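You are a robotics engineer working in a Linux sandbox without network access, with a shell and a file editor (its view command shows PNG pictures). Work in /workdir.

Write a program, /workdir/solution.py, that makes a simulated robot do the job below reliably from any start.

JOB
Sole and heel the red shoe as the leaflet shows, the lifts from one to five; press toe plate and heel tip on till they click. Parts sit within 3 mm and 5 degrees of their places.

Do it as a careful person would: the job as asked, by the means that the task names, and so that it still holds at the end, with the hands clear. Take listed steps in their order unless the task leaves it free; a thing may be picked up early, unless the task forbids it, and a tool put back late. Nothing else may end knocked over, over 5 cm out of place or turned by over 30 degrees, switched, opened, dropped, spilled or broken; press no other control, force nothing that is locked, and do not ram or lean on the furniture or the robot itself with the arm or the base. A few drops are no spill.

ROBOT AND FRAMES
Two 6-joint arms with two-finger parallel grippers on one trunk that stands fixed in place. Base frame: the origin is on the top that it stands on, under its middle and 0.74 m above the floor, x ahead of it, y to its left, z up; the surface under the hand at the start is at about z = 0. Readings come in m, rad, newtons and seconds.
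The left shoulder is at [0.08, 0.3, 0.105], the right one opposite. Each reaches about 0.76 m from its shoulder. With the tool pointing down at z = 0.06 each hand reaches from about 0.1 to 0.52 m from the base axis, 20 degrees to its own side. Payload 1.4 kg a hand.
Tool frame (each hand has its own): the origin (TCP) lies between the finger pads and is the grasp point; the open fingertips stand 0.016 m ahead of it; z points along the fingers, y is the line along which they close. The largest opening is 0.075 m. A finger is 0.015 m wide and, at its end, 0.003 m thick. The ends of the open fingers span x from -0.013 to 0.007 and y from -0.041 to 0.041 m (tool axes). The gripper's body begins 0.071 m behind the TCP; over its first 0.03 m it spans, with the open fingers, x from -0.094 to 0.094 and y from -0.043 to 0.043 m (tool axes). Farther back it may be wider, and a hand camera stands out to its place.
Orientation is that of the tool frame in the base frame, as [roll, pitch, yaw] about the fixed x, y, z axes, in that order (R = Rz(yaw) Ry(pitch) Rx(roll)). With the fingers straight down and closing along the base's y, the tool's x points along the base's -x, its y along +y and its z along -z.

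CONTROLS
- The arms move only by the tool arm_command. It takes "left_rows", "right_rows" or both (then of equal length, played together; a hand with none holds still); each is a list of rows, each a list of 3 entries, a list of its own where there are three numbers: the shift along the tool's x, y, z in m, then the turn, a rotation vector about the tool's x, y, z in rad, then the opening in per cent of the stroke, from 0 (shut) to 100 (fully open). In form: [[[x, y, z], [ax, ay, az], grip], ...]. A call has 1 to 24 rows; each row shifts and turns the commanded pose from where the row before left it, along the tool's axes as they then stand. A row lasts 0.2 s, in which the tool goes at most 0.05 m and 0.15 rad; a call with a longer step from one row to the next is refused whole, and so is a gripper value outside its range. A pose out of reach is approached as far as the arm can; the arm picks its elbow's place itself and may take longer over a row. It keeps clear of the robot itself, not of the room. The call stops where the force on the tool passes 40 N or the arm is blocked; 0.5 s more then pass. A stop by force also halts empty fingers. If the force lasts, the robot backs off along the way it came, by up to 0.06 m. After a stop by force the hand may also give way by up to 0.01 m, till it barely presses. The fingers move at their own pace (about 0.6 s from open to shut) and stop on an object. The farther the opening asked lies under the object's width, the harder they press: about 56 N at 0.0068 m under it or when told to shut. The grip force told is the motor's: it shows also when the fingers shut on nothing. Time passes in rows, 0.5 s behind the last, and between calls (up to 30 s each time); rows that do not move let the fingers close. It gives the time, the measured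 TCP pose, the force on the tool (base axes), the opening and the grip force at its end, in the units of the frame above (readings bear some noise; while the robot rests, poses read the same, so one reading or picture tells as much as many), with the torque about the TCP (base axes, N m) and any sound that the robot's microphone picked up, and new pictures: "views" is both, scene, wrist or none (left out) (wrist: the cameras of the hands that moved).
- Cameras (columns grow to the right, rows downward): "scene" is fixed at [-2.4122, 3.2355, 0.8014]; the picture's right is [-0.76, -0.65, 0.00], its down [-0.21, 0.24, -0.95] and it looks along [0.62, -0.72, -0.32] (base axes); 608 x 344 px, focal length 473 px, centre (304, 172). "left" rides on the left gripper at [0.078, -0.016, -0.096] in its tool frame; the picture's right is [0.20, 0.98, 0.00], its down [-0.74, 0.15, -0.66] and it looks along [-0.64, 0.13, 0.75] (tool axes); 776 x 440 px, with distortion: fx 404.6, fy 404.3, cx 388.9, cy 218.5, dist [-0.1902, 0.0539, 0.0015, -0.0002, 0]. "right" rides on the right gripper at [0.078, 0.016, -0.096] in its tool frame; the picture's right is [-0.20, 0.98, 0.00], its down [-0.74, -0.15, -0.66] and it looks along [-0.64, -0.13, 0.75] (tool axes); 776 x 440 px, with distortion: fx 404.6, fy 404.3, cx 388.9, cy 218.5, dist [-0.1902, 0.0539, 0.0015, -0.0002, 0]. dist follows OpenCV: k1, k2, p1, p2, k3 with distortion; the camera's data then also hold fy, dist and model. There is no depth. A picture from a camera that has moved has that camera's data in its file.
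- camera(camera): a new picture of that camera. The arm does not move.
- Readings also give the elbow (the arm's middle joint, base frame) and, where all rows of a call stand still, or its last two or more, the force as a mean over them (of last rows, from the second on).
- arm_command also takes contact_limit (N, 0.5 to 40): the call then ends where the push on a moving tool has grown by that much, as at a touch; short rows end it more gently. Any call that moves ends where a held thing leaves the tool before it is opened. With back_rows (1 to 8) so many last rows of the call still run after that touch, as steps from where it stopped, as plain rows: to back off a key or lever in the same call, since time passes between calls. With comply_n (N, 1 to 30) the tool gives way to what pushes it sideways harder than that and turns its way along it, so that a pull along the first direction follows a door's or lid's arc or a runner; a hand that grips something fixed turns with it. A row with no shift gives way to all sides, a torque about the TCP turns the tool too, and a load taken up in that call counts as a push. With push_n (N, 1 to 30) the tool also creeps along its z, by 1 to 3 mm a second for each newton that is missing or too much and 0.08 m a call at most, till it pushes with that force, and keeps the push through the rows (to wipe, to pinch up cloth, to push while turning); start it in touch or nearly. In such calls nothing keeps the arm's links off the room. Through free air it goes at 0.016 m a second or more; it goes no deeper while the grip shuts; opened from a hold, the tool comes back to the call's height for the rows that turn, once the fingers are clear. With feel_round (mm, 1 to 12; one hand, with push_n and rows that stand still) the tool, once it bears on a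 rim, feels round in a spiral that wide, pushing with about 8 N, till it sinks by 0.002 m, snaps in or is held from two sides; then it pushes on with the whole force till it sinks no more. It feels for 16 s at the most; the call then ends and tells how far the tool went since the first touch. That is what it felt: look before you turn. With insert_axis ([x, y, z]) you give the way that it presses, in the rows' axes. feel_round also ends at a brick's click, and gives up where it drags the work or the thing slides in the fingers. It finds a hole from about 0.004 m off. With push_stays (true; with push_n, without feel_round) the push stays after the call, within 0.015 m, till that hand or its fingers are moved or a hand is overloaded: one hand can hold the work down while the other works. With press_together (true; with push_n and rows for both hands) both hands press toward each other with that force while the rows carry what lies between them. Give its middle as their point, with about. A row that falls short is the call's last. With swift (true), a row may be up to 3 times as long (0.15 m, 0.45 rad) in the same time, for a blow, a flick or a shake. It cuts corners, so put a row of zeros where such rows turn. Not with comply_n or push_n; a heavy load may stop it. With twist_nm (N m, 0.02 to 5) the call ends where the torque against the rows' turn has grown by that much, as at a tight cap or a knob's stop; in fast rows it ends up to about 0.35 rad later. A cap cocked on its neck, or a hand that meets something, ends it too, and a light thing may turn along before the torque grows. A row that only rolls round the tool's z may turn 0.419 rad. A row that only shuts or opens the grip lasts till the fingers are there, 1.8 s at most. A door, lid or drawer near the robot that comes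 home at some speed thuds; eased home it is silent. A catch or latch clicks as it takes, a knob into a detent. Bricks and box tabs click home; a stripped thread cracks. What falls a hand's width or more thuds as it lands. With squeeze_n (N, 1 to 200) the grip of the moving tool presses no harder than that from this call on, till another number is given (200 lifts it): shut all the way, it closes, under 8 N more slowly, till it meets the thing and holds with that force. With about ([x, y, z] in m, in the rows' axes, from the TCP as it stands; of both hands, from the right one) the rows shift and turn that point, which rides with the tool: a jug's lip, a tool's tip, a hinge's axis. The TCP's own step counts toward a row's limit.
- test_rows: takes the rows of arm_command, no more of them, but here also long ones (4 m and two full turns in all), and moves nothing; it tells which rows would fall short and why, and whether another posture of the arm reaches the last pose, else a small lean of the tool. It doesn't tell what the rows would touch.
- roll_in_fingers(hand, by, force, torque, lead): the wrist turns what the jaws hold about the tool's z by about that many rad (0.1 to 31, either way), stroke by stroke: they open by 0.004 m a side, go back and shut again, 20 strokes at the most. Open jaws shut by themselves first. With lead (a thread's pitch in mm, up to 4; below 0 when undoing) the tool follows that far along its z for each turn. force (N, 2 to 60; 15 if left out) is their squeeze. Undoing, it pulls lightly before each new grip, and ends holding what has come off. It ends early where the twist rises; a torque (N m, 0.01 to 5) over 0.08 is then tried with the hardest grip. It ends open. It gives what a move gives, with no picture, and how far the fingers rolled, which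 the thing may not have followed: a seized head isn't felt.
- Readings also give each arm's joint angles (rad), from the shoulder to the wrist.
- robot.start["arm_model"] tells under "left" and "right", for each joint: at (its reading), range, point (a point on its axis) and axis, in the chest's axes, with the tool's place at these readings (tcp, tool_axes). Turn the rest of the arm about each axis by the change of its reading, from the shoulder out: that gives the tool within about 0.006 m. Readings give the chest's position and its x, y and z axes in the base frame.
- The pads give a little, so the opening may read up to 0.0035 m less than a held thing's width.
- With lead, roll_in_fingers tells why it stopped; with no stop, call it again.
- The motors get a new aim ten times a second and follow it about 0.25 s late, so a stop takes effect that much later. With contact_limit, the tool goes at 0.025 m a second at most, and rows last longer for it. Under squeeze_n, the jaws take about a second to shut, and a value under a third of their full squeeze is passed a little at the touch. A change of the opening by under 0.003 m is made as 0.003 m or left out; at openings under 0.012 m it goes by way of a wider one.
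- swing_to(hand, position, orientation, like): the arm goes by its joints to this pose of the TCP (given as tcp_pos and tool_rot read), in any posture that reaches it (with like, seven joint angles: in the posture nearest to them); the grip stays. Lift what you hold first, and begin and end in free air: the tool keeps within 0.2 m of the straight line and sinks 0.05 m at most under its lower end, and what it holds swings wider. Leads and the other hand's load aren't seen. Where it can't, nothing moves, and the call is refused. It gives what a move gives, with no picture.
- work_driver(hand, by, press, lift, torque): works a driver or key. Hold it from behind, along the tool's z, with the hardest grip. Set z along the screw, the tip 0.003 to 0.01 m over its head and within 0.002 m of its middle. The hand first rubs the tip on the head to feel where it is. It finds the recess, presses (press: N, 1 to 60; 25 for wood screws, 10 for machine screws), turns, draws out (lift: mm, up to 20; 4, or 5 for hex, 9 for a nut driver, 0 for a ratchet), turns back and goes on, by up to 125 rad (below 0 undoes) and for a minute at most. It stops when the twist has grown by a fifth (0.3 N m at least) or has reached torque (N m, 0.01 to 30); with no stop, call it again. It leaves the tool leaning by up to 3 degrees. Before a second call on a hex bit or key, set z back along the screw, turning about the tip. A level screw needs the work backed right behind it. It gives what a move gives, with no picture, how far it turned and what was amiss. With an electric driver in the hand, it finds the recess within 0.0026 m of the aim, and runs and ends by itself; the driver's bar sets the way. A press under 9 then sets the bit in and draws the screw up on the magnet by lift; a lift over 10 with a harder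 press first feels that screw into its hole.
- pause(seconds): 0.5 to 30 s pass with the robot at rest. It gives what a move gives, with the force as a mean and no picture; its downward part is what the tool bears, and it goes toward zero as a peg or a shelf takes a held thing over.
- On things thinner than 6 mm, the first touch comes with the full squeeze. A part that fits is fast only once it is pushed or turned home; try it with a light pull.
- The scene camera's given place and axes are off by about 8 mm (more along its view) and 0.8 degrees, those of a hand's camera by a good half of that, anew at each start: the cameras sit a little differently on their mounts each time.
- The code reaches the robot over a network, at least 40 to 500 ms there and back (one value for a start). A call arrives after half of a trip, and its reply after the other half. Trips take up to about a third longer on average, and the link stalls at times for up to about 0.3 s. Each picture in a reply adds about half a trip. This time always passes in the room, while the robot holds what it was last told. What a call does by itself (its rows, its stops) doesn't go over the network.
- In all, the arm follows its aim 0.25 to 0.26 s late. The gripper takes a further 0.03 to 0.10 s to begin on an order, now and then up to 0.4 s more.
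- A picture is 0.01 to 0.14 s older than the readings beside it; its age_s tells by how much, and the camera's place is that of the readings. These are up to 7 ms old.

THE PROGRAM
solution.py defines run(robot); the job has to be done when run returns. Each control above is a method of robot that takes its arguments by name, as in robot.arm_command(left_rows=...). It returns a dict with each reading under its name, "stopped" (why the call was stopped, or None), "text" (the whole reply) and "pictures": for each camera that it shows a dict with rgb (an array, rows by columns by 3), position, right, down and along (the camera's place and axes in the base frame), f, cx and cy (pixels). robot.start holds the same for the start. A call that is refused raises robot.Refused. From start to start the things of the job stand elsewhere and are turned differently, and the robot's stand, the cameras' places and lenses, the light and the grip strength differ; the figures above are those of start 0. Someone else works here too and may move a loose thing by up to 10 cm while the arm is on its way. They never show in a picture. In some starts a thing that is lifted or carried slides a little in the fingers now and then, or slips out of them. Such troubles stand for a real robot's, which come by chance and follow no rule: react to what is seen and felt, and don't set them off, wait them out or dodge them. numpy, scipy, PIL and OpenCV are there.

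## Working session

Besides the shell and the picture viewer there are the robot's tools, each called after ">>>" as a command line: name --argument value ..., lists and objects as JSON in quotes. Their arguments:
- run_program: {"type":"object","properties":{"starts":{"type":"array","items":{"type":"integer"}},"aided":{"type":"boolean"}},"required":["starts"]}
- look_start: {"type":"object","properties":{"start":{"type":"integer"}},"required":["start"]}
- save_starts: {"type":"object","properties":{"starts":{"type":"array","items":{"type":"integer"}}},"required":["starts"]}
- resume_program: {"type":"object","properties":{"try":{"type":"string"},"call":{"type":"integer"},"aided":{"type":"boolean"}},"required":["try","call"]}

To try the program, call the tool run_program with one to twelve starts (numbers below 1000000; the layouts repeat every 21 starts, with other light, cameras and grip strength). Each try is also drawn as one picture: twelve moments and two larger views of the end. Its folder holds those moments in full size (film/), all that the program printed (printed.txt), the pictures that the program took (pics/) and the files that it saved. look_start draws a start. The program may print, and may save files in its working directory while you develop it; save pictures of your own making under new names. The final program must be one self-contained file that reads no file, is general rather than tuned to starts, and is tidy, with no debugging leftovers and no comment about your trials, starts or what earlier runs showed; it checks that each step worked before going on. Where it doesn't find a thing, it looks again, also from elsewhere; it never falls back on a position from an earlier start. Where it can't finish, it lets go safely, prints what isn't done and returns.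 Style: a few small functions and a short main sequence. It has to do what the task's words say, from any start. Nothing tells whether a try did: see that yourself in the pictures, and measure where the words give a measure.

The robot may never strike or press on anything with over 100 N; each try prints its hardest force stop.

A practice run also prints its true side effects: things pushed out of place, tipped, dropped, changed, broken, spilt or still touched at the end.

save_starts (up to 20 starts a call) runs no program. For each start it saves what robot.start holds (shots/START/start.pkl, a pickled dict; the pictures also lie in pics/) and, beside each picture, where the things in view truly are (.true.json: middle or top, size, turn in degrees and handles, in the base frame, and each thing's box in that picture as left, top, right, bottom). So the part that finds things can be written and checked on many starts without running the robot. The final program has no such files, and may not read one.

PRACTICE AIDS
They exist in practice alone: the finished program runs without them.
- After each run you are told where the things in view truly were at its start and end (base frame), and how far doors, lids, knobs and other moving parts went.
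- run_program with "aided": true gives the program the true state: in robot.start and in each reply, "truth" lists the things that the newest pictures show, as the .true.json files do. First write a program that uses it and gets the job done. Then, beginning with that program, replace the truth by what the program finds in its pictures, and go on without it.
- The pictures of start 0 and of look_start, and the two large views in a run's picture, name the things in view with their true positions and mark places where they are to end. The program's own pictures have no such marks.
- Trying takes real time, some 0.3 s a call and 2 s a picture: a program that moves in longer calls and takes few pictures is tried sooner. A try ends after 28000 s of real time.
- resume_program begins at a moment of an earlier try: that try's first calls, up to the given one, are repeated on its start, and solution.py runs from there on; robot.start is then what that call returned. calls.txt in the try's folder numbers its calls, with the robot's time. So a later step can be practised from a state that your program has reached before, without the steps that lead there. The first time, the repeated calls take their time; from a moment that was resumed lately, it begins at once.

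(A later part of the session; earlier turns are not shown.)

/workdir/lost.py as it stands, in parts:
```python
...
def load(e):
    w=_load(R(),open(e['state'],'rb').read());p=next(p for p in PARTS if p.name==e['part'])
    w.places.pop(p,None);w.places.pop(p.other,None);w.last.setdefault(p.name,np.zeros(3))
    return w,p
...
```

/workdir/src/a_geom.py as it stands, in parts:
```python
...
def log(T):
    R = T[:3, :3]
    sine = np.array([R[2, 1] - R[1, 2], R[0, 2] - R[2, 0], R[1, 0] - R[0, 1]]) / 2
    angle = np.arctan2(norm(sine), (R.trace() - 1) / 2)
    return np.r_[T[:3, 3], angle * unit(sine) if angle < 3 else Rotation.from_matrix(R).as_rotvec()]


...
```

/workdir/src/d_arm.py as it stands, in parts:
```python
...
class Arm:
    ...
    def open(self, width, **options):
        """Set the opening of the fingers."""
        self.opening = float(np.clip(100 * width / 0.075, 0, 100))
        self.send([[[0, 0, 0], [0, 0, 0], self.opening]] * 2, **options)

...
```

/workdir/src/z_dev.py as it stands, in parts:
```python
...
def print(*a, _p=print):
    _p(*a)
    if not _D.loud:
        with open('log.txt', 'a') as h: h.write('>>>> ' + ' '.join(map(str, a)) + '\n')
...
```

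```bash
cd /workdir && cat src/g_job.py src/z_dev.py
```

```text
# ---------------------------------------------------------------- getting ready

def find_shoe(world):
    arm = world.left
    for pan in (0.4, 0.7, 0.1, 1.0, 0.55, -0.2):
        arm.swing(tucked(np.r_[pan, arm.at[1:5], pan]))
        if world.spot_shoe(arm):
            return
    raise Failed("the red shoe is not to be seen")


def calibrate(world):
    """Fit the cameras to the fingers, find the shoe and look at it from all sides that the work needs."""
    for arm in world.arms:
        for _ in range(3):
            travel(world, arm)
            if world.fit_fingers(arm):
                break
            arm.shift((0, 0, -0.03))
        else:
            raise Failed(f"the {arm.hand} camera does not show the fingers")
    find_shoe(world)
    left, right = world.arms
    for along, yaw, distance in [(0.05, 90, 0.21), (0.13, 60, 0.2), (0.06, 20, 0.22), (0.07, 130, 0.2)]:
        if gaze(world, left, apply(world.shoe.pose, np.array([along, 0, 0.01])), heading(world.shoe.pose) + yaw * DEG, distance):
            world.look(left)
    for part, lean in (TOE_PLATE, 28), (LIFTS[0], 15), (SOLE, -18):
        travel(world, left, up(0.05) @ world.seat(part) @ part.grip(lean * DEG).pose)
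        world.look(left)
    travel(world, left)
    for along, yaw, distance in [(0.14, 140, 0.23), (0.12, 110, 0.22), (0.15, 170, 0.21)]:
        if gaze(world, right, apply(world.shoe.pose, np.array([along, 0, 0.02])), heading(world.shoe.pose) + yaw * DEG, distance):
            world.look(right)
    travel(world, right)


# ---------------------------------------------------------------- finding and taking parts

def use(world, arm):
    """Rest the other arm, out of this one's way."""
    other = world.other(arm)
    if np.abs(other.q - resting(other)).max() > 0.1:
        travel(world, other)


OPEN_TABLE = (0.2, 0.1)
SURVEY = [(0.26, 0), (0.31, 20), (0.19, 25), (0.37, 28), (0.27, 55), (0.41, 8), (0.18, -10), (0.38, 55), (0.3, -28),
          (0.17, 65), (0.3, 76), (0.2, -50)]


def outward(arm, point):
    return np.arctan2(*(point - arm.points[0])[1::-1])


def confirm(world, part):
    """Look at a part where it is expected, from a side where a mere drawing does not pass. Gives the arm that saw it."""
    mark = world.places[part]
    point = mark.pose[:3, 3]
    arm, yaw, distance = world.left, heading(world.shoe.pose) + 60 * DEG, 0.17
    if point[2] < 0.1:
        arm = world.nearer(point)[0]
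        yaw, distance = outward(arm, point), 0.21
    use(world, arm)
    for turn in 20, -20, 50, -50:
        if gaze(world, arm, point, yaw + turn * DEG, distance):
            fit = world.look(arm)[1].get(mark)
            if fit and fit.support > 0.6 and fit.weakest > 0.3 and fit.share > 0.5:
                return arm
    world.forget(part)
    return None


def seek(world, part):
    """Look around for a part, first where it was last. Gives the side of it that is seen."""
    hint = world.last.get(part.name, (world.right if part in HEEL_PARTS else world.left).points[0] + (0.26, 0, 0))
    stops = [(arm, arm.points[0] * (1, 1, 0) + reach * np.array([np.cos(pan), np.sin(pan), 0]), 0)
             for arm in world.arms for reach, pan in np.array(SURVEY) * (1, DEG)]
    if part.name in world.last:
        stops += [(world.left, apply(world.shoe.pose, np.array([along, 0, 0.03])), 0) for along in (0.03, 0.15)]
        stops += [(world.nearer(hint)[0], hint * (1, 1, 0), turn) for turn in (25, -25)]
    stops.sort(key=lambda stop: norm((stop[1] - hint)[:2]))
    for arm, point, turn in stops + [(arm, point, 35) for arm, point, _ in stops]:
        use(world, arm)
        if gaze(world, arm, point, outward(arm, point) + turn * DEG, 0.26):
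            votes = Counter()
            if (side := world.spot(arm, part, votes)) and (arm := confirm(world, side)):
                side = part.name in world.last and world.spot(arm, part, votes) or side
                world.lay_out(side)
                return side
    raise Failed(f"the {part.name} is not to be seen")


def ease(world, arm, part, T, width, ample=MM):
    """How freely the hand stands at T and comes down to it: over 0 it can, and at 1 there is ample room."""
    score = 1
    for height, give in (0, 0), (0.015, 0), (0.045, 0.3):
        if score > 0:
            score = min(score, (arm.margin(up(height) @ T) + give) / 0.07 - 1)
    for height, wanted in (0.0025, MM), (0.015, ample), (0.03, ample), (0.045, ample):
        if score > 0:
            score = min(score, clearance(world, arm, up(height) @ T, width, part) / wanted)
    return score


def setting_grips(world, part):
    """The grips in which the left hand can set a part, the best first."""
    over = up(part.entry + 3 * MM) @ world.seat(part)
    return sorted((grip for grip in part.setting_grips() if world.left.margin(over @ grip.pose) > 0.07),
                  key=lambda grip: world.left.margin(over @ grip.pose) < 0.13)


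def options(world, part):
    """Groups of grips with their arm, the best first, and whether the part can be set in them."""
    arms = world.nearer(world.places[part].pose[:3, 3])
    if arms[0] is world.left and part.side > 0:
        yield world.left, setting_grips(world, part), True
    for arm, cant, hold, turn in product(arms, (0, 7, -7, 13, -13, 20, -20), range(len(part.holds)), (0, np.pi)):
        yield arm, [part.grip(lean * DEG, cant * DEG, hold, turn) for lean in (15, 25, 5, -5, -15, 35, -25)], False


def choose_grip(world, part):
    """The arm, grip and opening to take a part with, and whether it can then be set without a new grip."""
    rest = world.places[part].pose
    for arm, grips, direct in options(world, part):
        grips = [grip for grip in grips
                 if all(norm(log(inv(T) @ rest @ grip.pose) / spread(8, 9)) > 1 for T in world.blocked)]
        for gap in 12 * MM, 6 * MM:
            eases = [ease(world, arm, part, rest @ grip.pose, min(grip.width + gap, 0.075)) for grip in grips]
            for k in np.argsort(np.negative(eases), kind="stable"):
                T = rest @ grips[k].pose
                if eases[k] > 0 and arm.reaches(up(0.02) @ T, pose((-0.004, 0, -0.003)) @ T):
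                    return arm, grips[k], min(grips[k].width + gap, 0.075), direct
    return None


def lift(world, arm):
    """Draw the hand straight up till it is clear."""
    T = arm.tool()
    height = next((h for h in (0.02, 0.035) if clearance(world, arm, up(h) @ T) > 0.004), 0.05)
    arm.go(up(height) @ T, gain=0)


def approach(world, arm, part, grip, opening):
    """Bring the open fingers down round a part, looking on the way."""
    mark = world.places[part]
    wide = min(clearance(world, arm, up(h) @ mark.pose @ grip.pose, 0.075, part) for h in (0.015, 0.045)) > 0.004
    arm.open(0.075 if wide else opening)
    travel(world, arm, up(0.045) @ mark.pose @ grip.pose)
    for step, height in enumerate((0.015, 0.006, 0, 0, 0, 0, 0, 0)):
        if mark not in world.look(arm)[1]:
            world.forget(part)
            raise Missed(f"The {part.name} is not where it was.")
        T = mark.pose @ grip.pose
        if np.abs(log(inv(arm.tool()) @ T) / spread((1.2, 1.2, 0.6), 1.5)).max() < max(1, step - 4):
            return
        if step == 1:
            arm.open(opening)
        if not arm.go(up(height) @ T, gain=0.7 if step else 1, contact_limit=12) and arm.tool()[2, 3] > T[2, 3] + 2.5 * MM:
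            break
    world.blocked.append(T)
    raise Missed(f"Something is in the hand's way at the {part.name}.")


def shut(arm, part, T, grip):
    """Shut the fingers on a part at T; tell whether they hold it."""
    arm.open(0, squeeze_n=10 if part.black else 200)
    if abs(arm.width - grip.width) < 5 * MM:
        grasp = inv(arm.tool()) @ T
        arm.held, arm.span, arm.grasp = part, grip.width, pose((0, -(grasp @ grip.hold)[1, 3], 0)) @ grasp
        arm.grasps = [arm.grasp]
    return arm.held is part


def pick(world, arm, part, grip, opening):
    """Take a part from where it lies."""
    use(world, arm)
    approach(world, arm, part, grip, opening)
    if not shut(arm, part, world.places[part].pose, grip):
        world.blocked.append(arm.tool())
        raise Missed(f"The fingers missed the {part.name}.")
    world.blocked, world.stock = [], [other for other in world.stock if other is not part]
    del world.places[part]
    lift(world, arm)
    world.look(arm)


def let_go(world, arm):
    """Open the fingers a little and draw them up; expect the part where it was."""
    part, T = arm.held, arm.tool() @ arm.grasp
    arm.held = None
    arm.open(arm.width + 8 * MM)
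    lift(world, arm)
    arm.open(0.075)
    return T


def drags(world, part):
    """Shifts that take a part toward the open table or off what it leans on, and meet nothing; the best first."""
    T = world.places[part].pose
    outline = apply(up(0.003) @ T, part.shape.points[::4])
    tight = min(world.distances(outline, part).min(), 0) - MM
    shifts = [length * level((0, 0, 0), yaw * DEG)[:3, 0] for length, yaw in product((0.06, 0.03), range(0, 360, 20))]
    shifts = [shift for shift in shifts
              if world.distances(np.vstack([outline + t * shift for t in np.arange(1, 7) / 6]), part).min() > tight]
    return sorted(shifts, key=lambda shift: norm((T[:3, 3] + shift)[:2] - OPEN_TABLE) - shift @ T[:3, 2])[:12]


def touches(world, part):
    """Poses, leaning this way and that, in which shut fingertips rest on top of a part."""
    T, rng = world.places[part].pose, np.random.default_rng(len(world.shots))
    inner, tips = apply(T @ up(-part.thick / 2), part.face), np.array(list(product((7, -3.8), (-2.8, 2.8), [16]))) * MM
    for _ in range(2500):
        column = np.average(rng.choice(inner, 2), 0, rng.random(2)) + np.outer(np.arange(-20, 60), (0, 0, MM))
        within = column[part.shape.distances(apply(inv(T), column)) < 0]
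        if len(within):
            turn = pointing(rng.uniform(-np.pi, np.pi), 58 * DEG * rng.random() ** 0.6) @ level((0, 0, 0), rng.uniform(0, 6.3))
            yield pose(within[-1]) @ turn @ pose(-tips[apply(turn, tips)[:, 2].argmin()])


def choose_stroke(world, part):
    """The arm, the pose of its fingertips on the part and the shift for dragging it."""
    def fits(T):
        return arm.margin(T) > 0.07 and clearance(world, arm, up(0.004) @ T, 0, part) > 0.002

    shifts, stroke = drags(world, part), None
    for T, arm in product(touches(world, part), world.arms):
        if shifts and norm(T[:3, 3] - arm.points[0]) < 0.57 and fits(T) and fits(T @ up(-0.025)) and fits(T @ up(-0.05)):
            for k, shift in enumerate(shifts):
                way = [pose(shift / 2) @ T, pose(shift) @ T, pose(shift) @ T @ up(-0.04)]
                if all(map(fits, way)) and arm.reaches(T @ up(-0.05), T, *way):
                    shifts, stroke = shifts[:k], (arm, T, shift)
                    break
    if stroke is None:
        raise Failed(f"the {part.name} lies out of reach")
    return stroke


def rake(world, part):
    """Drag a part that cannot be gripped where it lies, pressing on it lightly with shut fingertips."""
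    (arm, T, shift), mark = choose_stroke(world, part), world.places[part]
    touch = inv(mark.pose) @ T
    use(world, arm)
    arm.open(0, squeeze_n=10)
    travel(world, arm, up(0.008) @ T @ up(-0.05))
    for back in 0.025, 0.005, 0:
        world.look(arm)
        arm.go(up(0.006) @ mark.pose @ touch @ up(-back), contact_limit=12)
    arm.shift((0, 0, -0.012), pace=0.002, contact_limit=4)
    arm.press(5, shift)
    arm.go(up(0.008) @ arm.tool(), gain=0)
    arm.go(arm.tool() @ up(-0.04), gain=0)
    world.forget(part)
    world.last[part.name] = mark.pose[:3, 3] + shift
    travel(world, arm)
    arm.open(0.075)


def berths(world, lying):
    """Poses for a thing with these points on the bare table, from between the arms outward."""
    grid = product(np.arange(0.14, 0.42, 0.02), np.arange(-0.22, 0.56, 0.02))
    for place in sorted(grid, key=lambda place: norm(np.subtract(place, OPEN_TABLE))):
        if world.distances(np.array([[*place, 0.005]])) > 0.02:
            poses = [level((*place, 0), yaw) for yaw in np.arange(0, 360, 20) * DEG]
            yield from (T for T in poses if world.distances(apply(T, lying)).min() > 0.015)


def choose_berth(world, arm):
    """The tool's pose for laying the held part down where the left hand then takes it best."""
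    part, grips = arm.held, (setting_grips(world, arm.held) or arm.held.setting_grips())[:2]
    tool = part.lying @ inv(arm.grasp)
    excess = max(0., np.pi - tilt(tool) - 33 * DEG)
    tool = pose(turn=excess * unit(np.cross([0, 0, 1], tool[:3, 2]))) @ tool
    points = apply(tool, np.r_[hand_points(round(arm.width, 3))[0], apply(arm.grasp, part.shape.points)])
    tool, best, chosen = up(-points[:, 2].min()) @ tool, 0, None
    for k, T in enumerate(berths(world, apply(part.lying, part.shape.points[::4]))):
        score = ease(world, arm, part, T @ tool, arm.width + 8 * MM, 8 * MM)
        if score > best:
            taking = max(ease(world, world.left, part, T @ part.lying @ grip.pose, grip.width + 12 * MM, 8 * MM)
                         for grip in grips)
            score = min(score, max(taking, 0.01))
        if score > best and arm.reaches(up(0.04) @ T @ tool, T @ tool):
            best, chosen = score, T @ tool
        if best > max(1 - (k + 1) / 400, 0.01 * (k < 1000)):
            break
    if chosen is None:
        raise Failed(f"there is no room to lay the {part.name} down")
    return chosen


def set_down(world, arm):
    """Lay the held part on the table."""
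    use(world, arm)
    part, T = arm.held, choose_berth(world, arm)
    travel(world, arm, up(0.04) @ T)
    world.look(arm)
    arm.go(up(0.008) @ T, gain=1)
    arm.shift((0, 0, -0.016), pace=0.002, contact_limit=5)
    world.place(part, let_go(world, arm))
    world.look(arm)


def choose_meeting(world, giver, taker):
    """The giver's pose for holding its part up between the arms, and the taker's grip on the part's other side."""
    part, tool = giver.held.other, inv(giver.grasp @ giver.held.overturned())
    grips = [part.grip(lean * DEG, 0, hold, turn) for lean, hold, turn in product((5, 20), range(len(part.holds)), (0, np.pi))]
    grips = [grip for grip in grips if finger_shape(giver.width).distances(
        apply(inv(tool) @ up(-0.004) @ grip.pose, hand_points(round(grip.width, 3))[0])).min() > 0.005]
    places = [level((0.25, 0, 0.28), yaw * DEG) @ pose(turn=(-np.sign(taker.points[0, 1]) * np.pi / 2, 0, 0))
              @ pose(turn=(0, 0, roll * DEG)) for yaw, roll in product((0, -20, 20), range(0, 360, 20))]
    places = [T for T in places if giver.margin(T @ tool) > 0.1 and clearance(world, giver, T @ tool) > 0.01]
    choices = [(min(giver.margin(T @ tool), taker.margin(T @ grip.pose), taker.margin(T @ up(0.06) @ grip.pose)), T, grip)
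               for T, grip in product(places, grips) if clearance(world, taker, T @ grip.pose) > 0.01]
    margin, T, grip = max(choices, key=lambda choice: choice[0], default=(0, None, None))
< truncated lines 314-358 >
... inv(arm.grasp), **options)
        world.look(arm)
        beside, _, over = miss(world, part, arm.tool() @ arm.grasp @ inv(aim))
        if (beside < 0.6 * MM and over < 1.3 * MM) or arm.force[2] > 15:
            break
    return miss(world, part, arm.tool() @ arm.grasp)


def thread(world, part):
    """Get the held part on to its pins, trying a little to each side if it stops on them."""
    for x, y in np.array([(0, 0), (0, 0), (0, 1), (0, -1), (1, 0), (-1, 0), (0, 2), (0, -2)]) * 0.8 * MM:
        align(world, part, pose((x, y, part.entry + 0.002)), 7)
        _, height, _ = align(world, part, pose((x, y, part.entry - 0.004)), 1, gain=0.3, pace=0.002)
        if click(world.left) if part.clicks and height < part.entry - 0.0012 else height < part.entry - 0.0022:
            return True
        align(world, part, up(part.entry + 0.006), 1, gain=0.3)
    return False


def click(arm):
    """Press down ever harder till a click is heard, then ease off; tell whether there was one."""
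    arm.heard = ""
    for force in 14, 22, 30:
        if "snap" not in arm.heard:
            arm.press(force)
    arm.press(2)
    return "snap" in arm.heard


def lower(world, part):
    """Lower the held part the rest of the way, anew while it is seen to stop on a rim; then take the load off the hand."""
    for attempt in range(3):
        hover = up(part.rim + (2 + attempt) * MM)
        align(world, part, hover, 1, gain=0.3, pace=0.004, contact_limit=12)
        if part not in LIFTS:
            align(world, part, hover, 3, contact_limit=12)
        beside, _, over = align(world, part, up(part.rim / 4), 1, gain=0.3, pace=0.002)
        if part in LIFTS or over < 0.75 * part.rim or beside < (0.7 + 0.15 * attempt) * MM:
            break
    for _ in range(4):
        if world.left.force[2] > 8:
            world.left.shift((0, 0, MM))


def insert(world, part):
    """Bring the held part over its seat, lower it on to it and let it go; tell whether it is home."""
    arm = world.left
    travel(world, arm, up(part.entry + 0.018) @ world.seat(part) @ inv(arm.grasp))
    world.look(arm)
    align(world, part, up(part.entry + 0.006), 1, gain=1)
    if part is HEEL_TIP:
        arm.open(0, squeeze_n=200)
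        world.look(arm)
    if part is not CORK and not thread(world, part):
        set_down(world, arm)
        world.forget(part)
        return False
    if not part.clicks:
        lower(world, part)
    let_go(world, arm)
    return inspect(world, part) or part.clicks or nudge(world, part)


def inspect(world, part):
    """Tell whether a part that was just let go sits in its seat; if not, expect it where it seems to be."""
    arm = world.left
    view = world.snap(arm)
    whole = Shape().add(world.shoe.shape, np.eye(4)).add(part.shape, part.seat)
    fit = view.track(whole, inv(arm.camera()) @ world.shoe.pose, 2 * world.doubt(arm, world.shoe))
    if fit.support > 0.55:
        world.note(arm, {world.shoe: fit})
    fit, _ = view.check(part.shape, inv(arm.camera()) @ world.seat(part), spread((0.5, 0.5, 0.3), (0.3, 0.3, 1)), spread(2, 4))
    world.place(part, arm.camera() @ fit.pose, 3)
    return fit.support > 0.55 and seated(world, part)


def seated(world, part):
    beside, _, over = miss(world, part, world.places[part].pose)
    return beside < 2 * MM and over < 1.5 * MM


def sweep(world, part, hold):
    """Close the fingers gently over the hollow, so that a part which hangs on its rim drops in."""
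    arm, rim = world.left, up(part.rim) @ world.seat(part)
    grips = [part.grip(lean * DEG, 0, hold, turn) for lean, turn in product((15, -15, 25, -25), (0, np.pi))]
    grip = max(grips, key=lambda grip: ease(world, arm, part, rim @ grip.pose, grip.width + 12 * MM))
    del world.places[part]
    travel(world, arm, up(0.025) @ rim @ grip.pose)
    arm.open(grip.width + 12 * MM)
    for height in 0.008, 0.002, 0, 0:
        world.look(arm)
        arm.go(up(height) @ rim @ grip.pose, pace=0.003, contact_limit=8)
    arm.open(grip.width - 5 * MM, squeeze_n=10)
    arm.open(grip.width + 8 * MM)
    lift(world, arm)
    arm.open(0.075)


def nudge(world, part):
    """Work a part that lies askew on the rim of its hollow into it; tell whether it is home."""
    for hold in (1, 0) if part in (SHANK, CORK) else ():
        beside, _, over = miss(world, part, world.places[part].pose)
        if beside > 5 * MM or over > 7 * MM:
            break
        sweep(world, part, hold)
        if inspect(world, part):
            return True
    return False


def locate(world, part):
    """The side of a part that lies up, once it has been seen where it is."""
    for side in part, part.other:
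        if side in world.places and confirm(world, side):
            return side
    return seek(world, part)


def advance(world, part):
    """Find the part and take the next step with it; tell whether it is home."""
    side = locate(world, part)
    if side is part and ((seated(world, part) and not part.clicks) or nudge(world, part)):
        return True
    choice = choose_grip(world, side)
    if not choice:
        rake(world, side)
        return False
    arm, grip, opening, direct = choice
    pick(world, arm, side, grip, opening)
    if direct:
        return insert(world, part)
    set_down(world, arm if side is part else turn_over(world, arm))
    return False


def recover(world):
    """After a miss or a slip: lay down what is still held, note where to look for the rest, and get the hands clear."""
    for arm in world.arms:
        if arm.held and arm.width > 2 * MM:
            arm.grasps, arm.span = [], arm.width
            with suppress(Failed):
                set_down(world, arm)
        if arm.held:
            world.last[arm.held.name], arm.held = (arm.tool() @ arm.grasp)[:3, 3], None
        if clearance(world, arm, arm.tool()) < 0.012:
            if not arm.opening:
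                arm.open(arm.width + 8 * MM)
            lift(world, arm)
        arm.open(0.075)


def fit_part(world, part):
    for _ in range(12):
        try:
            if advance(world, part):
                return world.join(part)
        except Missed as trouble:
            print(trouble)
            recover(world)
    raise Failed(f"the {part.name} could not be set")


def run(robot):
    world = World(robot)
    try:
        calibrate(world)
        locate(world, LIFTS[0])
        for part in PARTS:
            fit_part(world, part)
    except (Failed, robot.Refused) as trouble:
        print(f"Stopped: {trouble}. Not done: {', '.join(part.name for part in world.loose)}.")
    with suppress(Failed, robot.Refused):
        recover(world)
        for arm in world.arms:
            travel(world, arm)
# ================================================================ development only
import pickle as _pickle, time as _time, traceback as _tb
np.set_printoptions(precision=2, suppress=True, linewidth=220)
def _sh():
    x = _D.world.shoe.pose[0, 3]
    return level([min((.3414, .2914, .3164, .3664, .3914), key=lambda v: abs(v - x)), .2072, .1187], -90 * DEG)
_D = SimpleNamespace(n=0, log=[], truth={}, t0=_time.process_time(), save=True, rt=0, loud=False, inject=0, rng=None, moving=False, drops=0)
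def _inject(kw):
    key = next(k for k in kw if k.endswith('_rows')); rows = kw[key]
    if _D.moving and rows[0][2] == 0 and _D.moving.held and _D.drops > 0 and _D.rng.random() < _D.inject:
        k = int(_D.rng.integers(1, len(rows) + 1)); z = [0, 0, 0]; _D.drops -= 1
        kw[key] = rows[:min(k, 20)] + [r[:2] + [100] for r in rows[min(k, 20):][:1]] + [[z, z, 100], [z, z, 0]]
        _say('INJECT', _D.moving.held.name, k, len(rows))
def _md(v): return np.r_[v[:3] / MM, v[3:] / DEG].round(1)
def _tpart(x):
    n = x['name']
    if n == 'heel lift': return LIFTS[int(np.argmin(np.abs(np.array([.05, .048, .046, .043, .041]) - x['size'][1])))]
    return {'cork filler': CORK, 'leather sole': SOLE, 'rubber heel tip': HEEL_TIP, 'shank': SHANK, 'toe plate': TOE_PLATE}.get(n)
def _say(*a):
    s = f"[{_D.n} {_D.rt:.0f}s] " + ' '.join(map(str, a))
    with open('log.txt', 'a') as h: h.write(s + '\n')
    if _D.loud: print(s)
def print(*a, _p=print):
    _p(*a)
    if not _D.loud:
        with open('log.txt', 'a') as h: h.write('>>>> ' + ' '.join(map(str, a)) + '\n')
class _Robot:
    def __init__(s, r): s.r = r; s.start = r.start; s.Refused = r.Refused; _D.log.append(('start', {}, r.start))
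    def __getattr__(s, name):
        def call(**kw):
            if name == 'arm_command' and _D.inject: _inject(kw)
            rep = getattr(s.r, name)(**kw); _D.n += 1; _D.rt = rep.get('time', _D.rt)
            keep = {k: v for k, v in rep.items() if k != 'pictures'}
            keep['pictures'] = {c: {k: v for k, v in p.items() if k != 'rgb'} for c, p in rep.get('pictures', {}).items()}
            _D.log.append((name, kw, keep))
            if rep.get('truth'): _D.truth = {_tpart(x): x for x in rep['truth'] if _tpart(x)}
            odd = [l for l in rep['text'].split('\n') if not l.startswith(('stopped in', 'time', 'left_', 'right_', 'chest', 'left joints', 'right joints', 'truth', 'stops so far', 'head pan')) and 'joints allow' not in l and 'hardest press' not in l]
            if name not in ('camera', 'test_rows') and (odd or rep['stopped']): _say('   !!', str(rep['stopped'])[:75], odd)
            return rep
        return call
def _overlay(view, items, name):
    if not _D.save: return
    im = view.rgb.astype(np.uint8)[:, :, ::-1].copy()
    for shape, T, B in items:
        keep = view.blockers; view.blockers = [b for b in keep if b[0] is not shape]
        p, n = view.edges(shape, T, B); view.blockers = keep
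        if not len(p): continue
        uv = project(apply(T, p)); d, f = view.measure(uv, n, 2)
        for u, dd, ff in zip(uv, d, f):
            cv2.circle(im, tuple(np.rint(u * 16).astype(int)), 10, (0, 255, 0) if ff * np.exp(-(dd / 1.2) ** 2) > .3 else (255, 0, 255), -1, cv2.LINE_AA, 4)
    cv2.imwrite(f'o{_D.n:03d}.jpg', im, [cv2.IMWRITE_JPEG_QUALITY, 88])
def _name(world, m): return 'shoe' if m is world.shoe else next((p.name.replace(' ', '')[:5] + '~' * (p.side < 0) for p, k in world.places.items() if k is m), '?')
_look, _held, _note = World.look, World.fit_held, World.note
def _look2(world, arm):
    _D.world = world; view, fits = _look(world, arm); eye = inv(arm.camera())
    items = [(m.shape, f.pose, []) for m, f in fits.items()] + ([(arm.held.shape, inv(arm.mount) @ arm.grasp, [])] if arm.held else [])
    _overlay(view, items, '')
    s = ' '.join(f"{_name(world, m)}:{f.support:.2f}/{f.weakest:.1f}/{f.share:.1f}" for m, f in fits.items())
    extra = ''
    if arm.held:
        p = arm.held; e = log(inv(world.shoe.pose @ p.seat) @ arm.tool() @ arm.grasp)
        if norm(e[:3]) < .07 and p.side > 0:
            extra = f" seat {_md(e)}"
            if p in _D.truth: extra += f" T{_terr(p)}"
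    _say('  look', arm.hand[0], s, 'loc', _md(log(arm.local))[:3], 'F', arm.force, extra)
    return view, fits
def _terr(p):
    _SH = _sh(); x = _D.truth[p]; P = apply(_SH @ p.seat, p.shape.points); m = (P.min(0) + P.max(0)) / 2; d = _SH[:3, :3].T @ (np.array(x['centre']) - m)
    return f"{(d / MM).round(1)} yaw {x['yaw'] + 90:.0f} tilt {x.get('tilt')}"
def _held2(world, view, arm):
    g = arm.grasp; p = arm.held
    try: _held(world, view, arm)
    except Missed:
        _overlay(view, [(p.shape, inv(arm.mount) @ g, [])], ''); _say('  held LOST width', arm.width); raise
    view.blockers.pop(); f = view.refine(p.shape, inv(arm.mount) @ arm.grasp, spread(.01, .01), reaches=(2,)); view.blockers.append((p.shape, f.pose))
    d = _md(log(inv(g) @ arm.grasp))
    if np.abs(d).max() > .25 or f.support < .6: _say(f'  held {f.support:.2f}/{f.share:.1f} moved', d, 'w', arm.width)
World.look, World.fit_held = _look2, _held2
class _P(_pickle.Pickler):
    def persistent_id(s, o):
        if isinstance(o, _Robot): return ('robot', 0)
        if isinstance(o, Part): return ('part', (PARTS + [p.other for p in PARTS]).index(o))
        if isinstance(o, type) and globals().get(o.__name__) is o: return ('cls', o.__name__)
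def _snap(world, f):
    with open(f, 'wb') as h: _P(h, 4).dump(world)
def _load(robot, data):
    import io
    class U(_pickle.Unpickler):
        def persistent_load(s, k): return robot if k[0] == 'robot' else (PARTS + [p.other for p in PARTS])[k[1]] if k[0] == 'part' else globals()[k[1]]
    w = U(io.BytesIO(data)).load()
    if not hasattr(w, 'stock'): w.stock = [p for p in w.loose if p in w.places]
    return w
def _trace(name, show=None):
    f = globals()[name]
    def g(world, *a, **k):
        if name in ('insert', 'pick', 'fit_part') and _D.save: _snap(world, f'state_{_D.n}_{name}.pkl')
        _say(name, *[getattr(x, 'name', getattr(x, 'hand', '')) + '~' * (getattr(x, 'side', 1) < 0) for x in a])
        r = f(world, *a, **k)
        if show: show(world, a, r)
        return r
    globals()[name] = g
def _ins(world, a, r):
    p = a[0]
    _say('  inspected', p.name, r, _md(log(inv(world.seat(p)) @ world.places[p].pose)), _terr(p) if p in _D.truth else '')
for _n in 'calibrate fit_part seek pick set_down turn_over insert let_go recover rake'.split(): _trace(_n)
for _n in 'confirm thread lower sweep advance'.split(): _trace(_n, lambda w, a, r, n=_n: _say('  ', n, '->', r))
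_trace('inspect', _ins)
_trace('choose_berth', lambda w, a, r: _say('  berth', _md(log(r @ a[0].grasp))))
_trace('choose_grip', lambda w, a, r: _say('  NO GRIP', _md(log(w.places[a[0]].pose))) if not r else _say('  grip', r[0].hand, 'tilt', round(180 - tilt(r[1].pose) / DEG), _md(log(r[1].hold)), r[2:], 'at', _md(log(w.places[a[0]].pose))))
_trace('choose_stroke', lambda w, a, r: _say('  stroke', r[0].hand, 'tilt', round(180 - tilt(r[1]) / DEG), r[1][:3, 3], r[2]))
_check = View.check
def _check2(view, shape, T, tight, wide, *a):
    fit, moved = _check(view, shape, T, tight, wide, *a)
    _D.fit = fit
    if moved or not view.blockers[0][0] or fit.support < .6 or _D.insp: _say(f'    check {fit.support:.2f}/{fit.share:.1f}', moved, _md(log(inv(T) @ fit.pose)))
    if _D.insp: _overlay(view, [(shape, fit.pose, [])], '')
    return fit, moved
View.check = _check2
_D.insp = False
_inspect = inspect
def inspect(world, part):
    _D.insp = True
    try: return _inspect(world, part)
    finally: _D.insp = False
_swing = Arm.swing
def _swing2(arm, *a, **k):
    _D.moving = arm
    try: return _swing(arm, *a, **k)
    finally: _D.moving = False
Arm.swing = _swing2
_seek = seek
def seek(world, part):
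    r = _seek(world, part); x = _D.truth.get(part, {})
    _say('  FOUND', part.name, r.side, _md(log(world.places[r].pose)), 'truth', x.get('centre'), x.get('tilt'))
    return r
_run = run
def run(robot):
    try: _run(_Robot(robot))
    except Exception: _tb.print_exc(); print(_tb.format_exc())
    finally:
        print('cpu', round(_time.process_time() - _D.t0))
        if _D.save: _pickle.dump(_D.log, open('log.pkl', 'wb'))
```

```bash
cd /workdir && sed -n 310,362p src/g_job.py; cat ex13.py ex11.py ex10.py; cat ed.py; ls runs | tail -30
```

```text
    places = [T for T in places if giver.margin(T @ tool) > 0.1 and clearance(world, giver, T @ tool) > 0.01]
    choices = [(min(giver.margin(T @ tool), taker.margin(T @ grip.pose), taker.margin(T @ up(0.06) @ grip.pose)), T, grip)
               for T, grip in product(places, grips) if clearance(world, taker, T @ grip.pose) > 0.01]
    margin, T, grip = max(choices, key=lambda choice: choice[0], default=(0, None, None))
    if margin < 0.1:
        raise Missed(f"The hands cannot pass the {part.name} in this grip.")
    return T @ tool, grip


def turn_over(world, giver):
    """Pass the held part to the other hand, which takes it from its other side. Gives that arm."""
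    taker, part = world.other(giver), giver.held.other
    T, grip = choose_meeting(world, giver, taker)
    travel(world, giver, T)
    world.place(part, giver.tool() @ giver.grasp @ giver.held.overturned(), 3, 2)
    mark = world.places[part]
    away = 0.06 * mark.pose[:3, 2]
    try:
        travel(world, taker, pose(away) @ mark.pose @ grip.pose)
        for height in 0.025, 0.008, -0.002, -0.002:
            world.look(taker)
            taker.go(mark.pose @ up(height) @ grip.pose, contact_limit=10)
    finally:
        del world.places[part]
    if not shut(taker, part, mark.pose, grip):
        taker.open(0.075)
        taker.shift(away)
        raise Missed(f"The fingers missed the {part.name}.")
    giver.held = None
    giver.open(0.075)
    giver.shift(-away)
    taker.shift(away)
    return taker


# ---------------------------------------------------------------- setting parts

def miss(world, part, T):
    """How far a part at T lies beside its seat, how far over it at its pins, and how far over or under it anywhere."""
    points = np.r_[part.pins[:2], part.face]
    off = apply(inv(world.seat(part)) @ T, points) - points
    return norm(off[:, :2], axis=1).max(), off[:2, 2].max(), np.abs(off[:, 2]).max()


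def align(world, part, aim, turns, **options):
    """Bring the held part to a pose relative to its seat, looking after each move; tell how it misses the seat."""
    arm = world.left
    for _ in range(turns):
        arm.go(world.seat(part) @ aim @ inv(arm.grasp), **options)
        world.look(arm)
        beside, _, over = miss(world, part, arm.tool() @ arm.grasp @ inv(aim))
        if (beside < 0.6 * MM and over < 1.3 * MM) or arm.force[2] > 15:
            break

def _go(world):
    _D.loud=True;_D.world=world;r=world.left.robot
    for a in world.arms: a.read(r.start);a.aim=a.reading;a.limits[0]=-1.45,1.45
    part=PARTS[_K]
    for k in range(6):
        try:
            side=locate(world,part);print('AT',side.side,_md(log(world.places[side].pose)),_D.truth.get(part,{}).get('centre'),_D.truth.get(part,{}).get('tilt'))
            c=choose_grip(world,side)
            if not c: rake(world,side);continue
            pick(world,c[0],side,*c[1:3]);set_down(world,c[0] if side is part else turn_over(world,c[0]));print('DONE');break
        except Missed as e: print(e);recover(world)

def _run(robot):
    world=World(robot);_D.world=world
    _D.rng=np.random.default_rng(int(abs(robot.start['left_tcp_pos'][2])*1e4+robot.start['pictures']['left']['f']*100))
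    calibrate(world);locate(world,LIFTS[0]);locate(world,SHANK)
    order=[PARTS[k] for k in _D.rng.permutation([0,1,3,4,5,6,7,8,9])[:6]]+[SOLE]*int(_D.rng.random()<.5)
    for part in order:
        drops=0;lost=False
        for k in range(9):
            try:
                side=locate(world,part)
                x=_D.truth.get(part,{})
                if lost: print('DROP',part.name,'side',side.side,'truth',x.get('centre'),x.get('tilt'),'call',_D.n)
                _snap(world,f'state_{_D.n}_grip.pkl')
                arm, grip, opening, direct = choose_grip(world, side)
                pick(world, arm, side, grip, opening);lost=False
                if drops==2: set_down(world,arm);break
                if not direct:
                    _D.inject,_D.drops=(.3 if drops==0 and side is part else 0),1
                    set_down(world, arm if side is part else turn_over(world, arm));continue
                _D.inject,_D.drops=1,1
                travel(world, arm, up(part.entry + 0.018) @ world.seat(part) @ inv(arm.grasp))
            except Missed as e:
                _D.inject=0
                if 'slipped' in str(e): drops+=1;lost=True
                else: print(e,_D.n)
                recover(world);_snap(world,f'state_{_D.n}_lost.pkl')
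            except Failed as e:
                x=_D.truth.get(part,{});print('FAILED',e,x.get('centre'),x.get('tilt'),'call',_D.n);_D.inject=0;recover(world);break
            _D.inject=0

def _go(world):
    _D.loud=False;_D.world=world;_D.inject=.55;_D.rng=np.random.default_rng(_SEED)
    for part in list(world.loose):
        _D.drops=_DROPS
        try: fit_part(world,part)
        except Failed as e:
            x=_D.truth.get(part,{});print('FAILED',e,x.get('centre'),x.get('tilt'));recover(world)
            if part not in (TOE_PLATE,CORK,HEEL_TIP): break
    print('left',[p.name for p in world.loose])
_SEED,_DROPS=1,2
def sub(f,a,b):
    f='/workdir/src/'+f;s=open(f).read(); assert s.count(a)==1,(f,a,s.count(a)); open(f,'w').write(s.replace(a,b))
def between(f,a,b,new):
    f='/workdir/src/'+f;s=open(f).read();i=s.index(a);j=len(s) if b is None else s.index(b,i);open(f,'w').write(s[:i]+new+s[j:])
020_start13
020_start2
020_start6
020_start7
020_start8
021_start1
022_start1
022_start25
022_start26
022_start30
022_start31
022_start7
023_start26
024_start26
025_start26
026_start26
027_start30
028_start25
029_start32
029_start36
029_start37
029_start38
030_start39
030_start40
030_start53
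030_start57
030_start58
030_start59
031_start59
032_start32
```

```bash
cd /workdir && cat runs/032_start32/log.txt | cut -c1-200 | head -120
```

```text
[0 0s] confirm toe plate~
[2 316s]   look l lift1:0.84/0.8/1.3 lift2:0.95/0.9/1.3 lift4:0.86/0.6/0.4 lift5:0.92/0.9/1.3 toepl~:0.77/0.6/1.3 loc [ 0.2 -0.2  0.2] F [ 1.2 -1.1  1. ] 
[2 316s]    confirm -> <<run_path>.Arm object at 0x7f164378e900>
[2 316s] choose_grip toe plate~
[2 316s]   NO GRIP [229.3  96.1   2.1  -0.4   1.  -54.4]
[2 316s] rake toe plate~
[2 316s] choose_stroke toe plate~
[3 316s]   stroke left tilt 48 [0.21 0.09 0.02] [-0.03  0.    0.  ]
[6 333s]   look l toepl~:0.88/0.8/1.3 loc [-0.6  1.1 -0.4] F [ 0.  -0.8  2.2] 
[8 336s]   look l toepl~:0.90/0.8/1.3 loc [0.  0.1 0. ] F [1.3 0.5 2.4] 
[10 338s]   look l toepl~:0.90/0.8/1.3 loc [-0.  -0.1  0. ] F [-1.   1.7  0.1] 
[12 341s]    !! stopped in row 7 (left hand): the force on the tool changed by as much as w []
[18 356s] seek toe plate
[20 359s]   look l lift1:0.85/0.8/1.3 lift2:0.95/0.9/1.3 lift4:0.90/0.8/1.1 lift5:0.91/0.8/0.7 loc [-0.   0.3  0.2] F [-0.3  0.7  0.6] 
[20 359s] confirm toe plate~
[22 368s]   look l lift1:0.83/0.7/1.3 lift2:0.96/0.9/1.2 lift5:0.90/0.8/1.3 heelt:0.96/0.9/1.0 sole:0.82/0.4/0.3 toepl~:0.81/0.6/1.3 loc [ 0.  -0.1  0.2] F [ 1.3 -2.4  0.4] 
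[22 368s]    confirm -> <<run_path>.Arm object at 0x7f164378e900>
[23 368s]   look l lift1:0.83/0.7/1.3 lift2:0.96/0.9/1.2 lift5:0.90/0.8/1.3 heelt:0.96/0.9/1.0 sole:0.83/0.5/0.3 toepl~:0.82/0.6/1.3 loc [ 0.  -0.1  0.2] F [ 1.3 -2.4  0.4] 
[23 368s]   FOUND toe plate -1 [227.   98.2   0.4   0.1  -0.1 -66.6] truth [0.229, 0.101, 0.002] 180
[23 368s] choose_grip toe plate~
[23 368s]   NO GRIP [227.   98.2   0.4   0.1  -0.1 -66.6]
[23 368s] rake toe plate~
[23 368s] choose_stroke toe plate~
[25 368s]   stroke left tilt 24 [0.24 0.11 0.02] [-0.03  0.    0.  ]
[28 389s]   look l shoe:0.82/0.8/0.7 toepl~:0.83/0.7/1.3 loc [-0.6 -0.2  0.1] F [0.5 0.1 2.3] 
[30 391s]   look l toepl~:0.77/0.7/1.3 loc [-0.2 -0.3 -0.1] F [-0.4  0.2  1.9] 
[32 393s]   look l toepl~:0.85/0.8/1.1 loc [ 0.1 -0.1  0. ] F [-0.4 -0.2  0.4] 
[34 396s]    !! stopped in row 4 (left hand): the force on the tool changed by as much as w []
[39 408s] seek toe plate
[41 412s]   look l lift1:0.85/0.8/1.3 lift2:0.95/0.9/1.3 lift4:0.91/0.8/1.2 lift5:0.92/0.8/0.6 loc [-0.   0.2  0.2] F [ 0.6 -0.4  1.5] 
[41 412s] confirm toe plate
[43 420s]   look l lift1:0.82/0.8/1.3 lift2:0.95/0.9/1.3 lift4:0.90/0.8/0.6 lift5:0.93/0.9/1.0 toepl:0.65/0.4/1.0 loc [ 0.2 -0.2  0.1] F [ 1.3 -1.9  1.7] 
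[43 420s]    confirm -> <<run_path>.Arm object at 0x7f164378e900>
[44 420s]   look l lift1:0.83/0.8/1.3 lift2:0.95/0.9/1.3 lift4:0.91/0.8/0.6 lift5:0.94/0.9/1.0 toepl:0.65/0.5/1.0 loc [ 0.2 -0.2  0.1] F [ 1.3 -1.9  1.7] 
[44 420s]   FOUND toe plate -1 [214.1  98.5  -0.1   0.1   0.  -65.6] truth [0.216, 0.101, 0.002] 180
[44 420s] choose_grip toe plate~
[44 420s]   NO GRIP [214.1  98.5  -0.1   0.1   0.  -65.6]
[44 420s] rake toe plate~
[44 420s] choose_stroke toe plate~
[46 420s]   stroke left tilt 44 [0.21 0.12 0.02] [-0.03  0.    0.  ]
[49 441s]   look l toepl~:0.85/0.6/1.4 loc [-0.3 -0.9  0. ] F [-0.9 -1.6  2.8] 
[51 444s]   look l toepl~:0.87/0.7/1.4 loc [0.1 0.2 0.1] F [ 0.7  0.6 -0.6] 
[53 446s]   look l toepl~:0.86/0.7/1.4 loc [ 0.3 -0.1  0.2] F [-1.5 -0.5  1.2] 
[55 449s]    !! stopped in row 6 (left hand): the force on the tool changed by as much as w []
[60 461s] seek toe plate
[62 465s]   look l lift1:0.84/0.8/1.1 lift2:0.95/0.9/1.3 lift3:0.92/0.8/0.3 lift4:0.88/0.8/1.3 loc [0.  0.3 0.3] F [0.3 0.1 0.4] 
[62 465s] confirm toe plate~
[64 473s]   look l lift1:0.83/0.8/1.0 lift2:0.96/0.9/1.3 lift3:0.90/0.8/0.4 lift4:0.91/0.8/1.1 toepl~:0.79/0.6/1.3 loc [ 0.1 -0.3  0.1] F [-0.4 -1.3  1.1] 
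[64 473s]    confirm -> <<run_path>.Arm object at 0x7f164378e900>
[65 473s]   look l lift1:0.82/0.8/1.0 lift2:0.95/0.9/1.3 lift3:0.90/0.8/0.4 lift4:0.91/0.9/1.1 toepl~:0.80/0.6/1.3 loc [ 0.1 -0.2  0.1] F [-0.4 -1.3  1.1] 
[65 473s]   FOUND toe plate -1 [187.4  98.3   0.1  -0.   -0.1 -42.8] truth [0.19, 0.1, 0.002] 180
[65 473s] choose_grip toe plate~
[66 473s]   grip left tilt 15 [-11.  -1.   0.   0.   0. 180.] (np.float64(0.06568750000000001), False) at [187.4  98.3   0.1  -0.   -0.1 -42.8]
[66 473s] pick left toe plate~  
[69 482s]   look l lift1:0.74/0.5/1.0 lift2:0.96/0.9/1.3 lift3:0.87/0.7/0.7 lift4:0.87/0.6/1.3 toepl~:0.77/0.5/1.3 loc [-0.2  0.2 -0.1] F [ 2.5 -2.5  1.2] 
[71 485s]   look l lift2:0.95/0.9/1.3 toepl~:0.74/0.6/1.3 loc [-0.1  0.3 -0.1] F [ 2.7 -2.4  0.2] 
[74 488s]   look l lift2:0.95/0.9/1.3 toepl~:0.73/0.6/1.3 loc [-0.1 -0.  -0. ] F [ 0.2 -0.2  1.9] 
[76 489s]   look l lift2:0.93/0.9/1.3 toepl~:0.75/0.6/1.3 loc [-0.1 -0.1 -0. ] F [-0.7 -1.4  5.1] 
[78 491s]   look l lift2:0.93/0.8/1.3 toepl~:0.73/0.5/1.3 loc [-0.4  0.1 -0.3] F [ 2.   0.2 11.9] 
[80 492s]   look l lift2:0.94/0.8/1.3 toepl~:0.76/0.6/1.3 loc [-0.4  0.1 -0.4] F [ 0.1  0.4 12.2] 
[83 496s]     check 0.76/1.2 True [-3.7  3.1 -0.6 -1.4  0.4  8.1]
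[83 496s]   held 0.77/1.2 moved [-3.7  3.1 -0.6 -1.4  0.4  8.1] w 0.0496
[83 496s]   look l lift2:0.95/0.9/1.3 lift5:0.85/0.7/0.4 loc [ 0.1 -0.1  0.1] F [-0.6  1.5 -2.9] 
[83 496s] turn_over left
[87 509s]   look r toepl:0.81/0.7/1.1 loc [-0.1 -0.  -0. ] F [ 1.  -0.1  1.7] 
[89 512s]   look r toepl:0.82/0.8/1.1 loc [-0.1  0.  -0.1] F [ 0.1 -1.6  1.2] 
[91 514s]   look r toepl:0.84/0.8/1.1 loc [ 0.1 -0.2  0. ] F [-0.8 -2.1 -1.8] 
[93 515s]   look r toepl:0.78/0.7/1.1 loc [-0. -0. -0.] F [-0.9 -2.6  0.1] 
[98 524s] set_down right
[99 530s] choose_berth right
[100 530s]   berth [ 160.  140.    2.   -0.    0. -100.]
[102 535s]   held 0.77/0.9 moved [-0.2  0.3 -0.1 -0.3  0.   0.4] w 0.0224
[102 535s]   look r lift1:0.81/0.8/1.2 lift2:0.97/0.9/1.1 lift3:0.83/0.7/1.3 lift5:0.94/0.9/1.3 sole:0.85/0.5/0.3 loc [-0.7 -0.2  0. ] F [-2.2 -8.5  0.5] 
[104 539s]    !! stopped in row 4 (right hand): the force on the tool changed by as much as  []
[104 539s] let_go right
[108 544s]   look r lift1:0.79/0.7/1.0 lift2:0.97/0.9/0.9 lift5:0.84/0.7/1.1 toepl:0.82/0.8/1.1 loc [ 0. -0. -0.] F [0.7 2.1 0.2] 
```

```bash
cd /workdir && cat > t_rk.py <<'E'
import pickle,sys,numpy as np
np.set_printoptions(precision=1,suppress=True,linewidth=200)
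L=pickle.load(open(f'runs/{sys.argv[1]}/log.pkl','rb'))
for i,(n,kw,rep) in enumerate(L):
    if n=='arm_command' and 'push_n' in kw:
        h='left' if 'left_rows' in kw else 'right'
        for j in range(i-2,i+2):
            r=L[j][2]
            if h+'_tcp_pos' in r: print(j,L[j][0],np.array(r[h+'_tcp_pos'])*1e3,r[h+'_ft_force'],round(r['time'],1),str(r['stopped'])[:40], [ (k,str(v)[:80]) for k,v in r.items() if k not in('text','truth','pictures','stopped','time') and not k.startswith(('left','right','chest'))] if j==i else '')
        print()
E
python t_rk.py 032_start32
```

```text
11 arm_command [225.6  96.2  23.3] [-2.1, -0.5, 1.9] 339.1 None 
12 arm_command [226.3  93.   19.2] [-0.8, -0.7, -2.8] 341.2 stopped in row 7 (left hand): the force  
13 arm_command [206.3  89.2  12.8] [4.3, 0.0, 4.4] 344.8 None []
14 arm_command [199.9  91.2  14. ] [2.8, 1.0, 0.2] 345.7 None 

33 arm_command [249.3 114.8  31.4] [-1.3, -0.3, 2.3] 394.1 None 
34 arm_command [249.1 115.4  27.9] [-0.8, -0.9, 0.1] 395.7 stopped in row 4 (left hand): the force  
35 arm_command [231.4 117.5  27.1] [3.3, -1.8, 7.2] 399.2 None []
36 arm_command [224.6 117.3  28.3] [1.6, 0.2, -0.4] 400.1 None 

54 arm_command [224.7 120.6  20.6] [-0.7, -1.4, 2.1] 447.0 None 
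55 arm_command [228.1 116.6  15.9] [1.7, -1.3, -2.0] 449.1 stopped in row 6 (left hand): the force  
56 arm_command [210.2 108.5  11.9] [3.9, -0.4, 3.1] 452.6 None []
57 arm_command [206.8 111.5  14.9] [0.4, -1.6, -0.1] 453.7 None 
```

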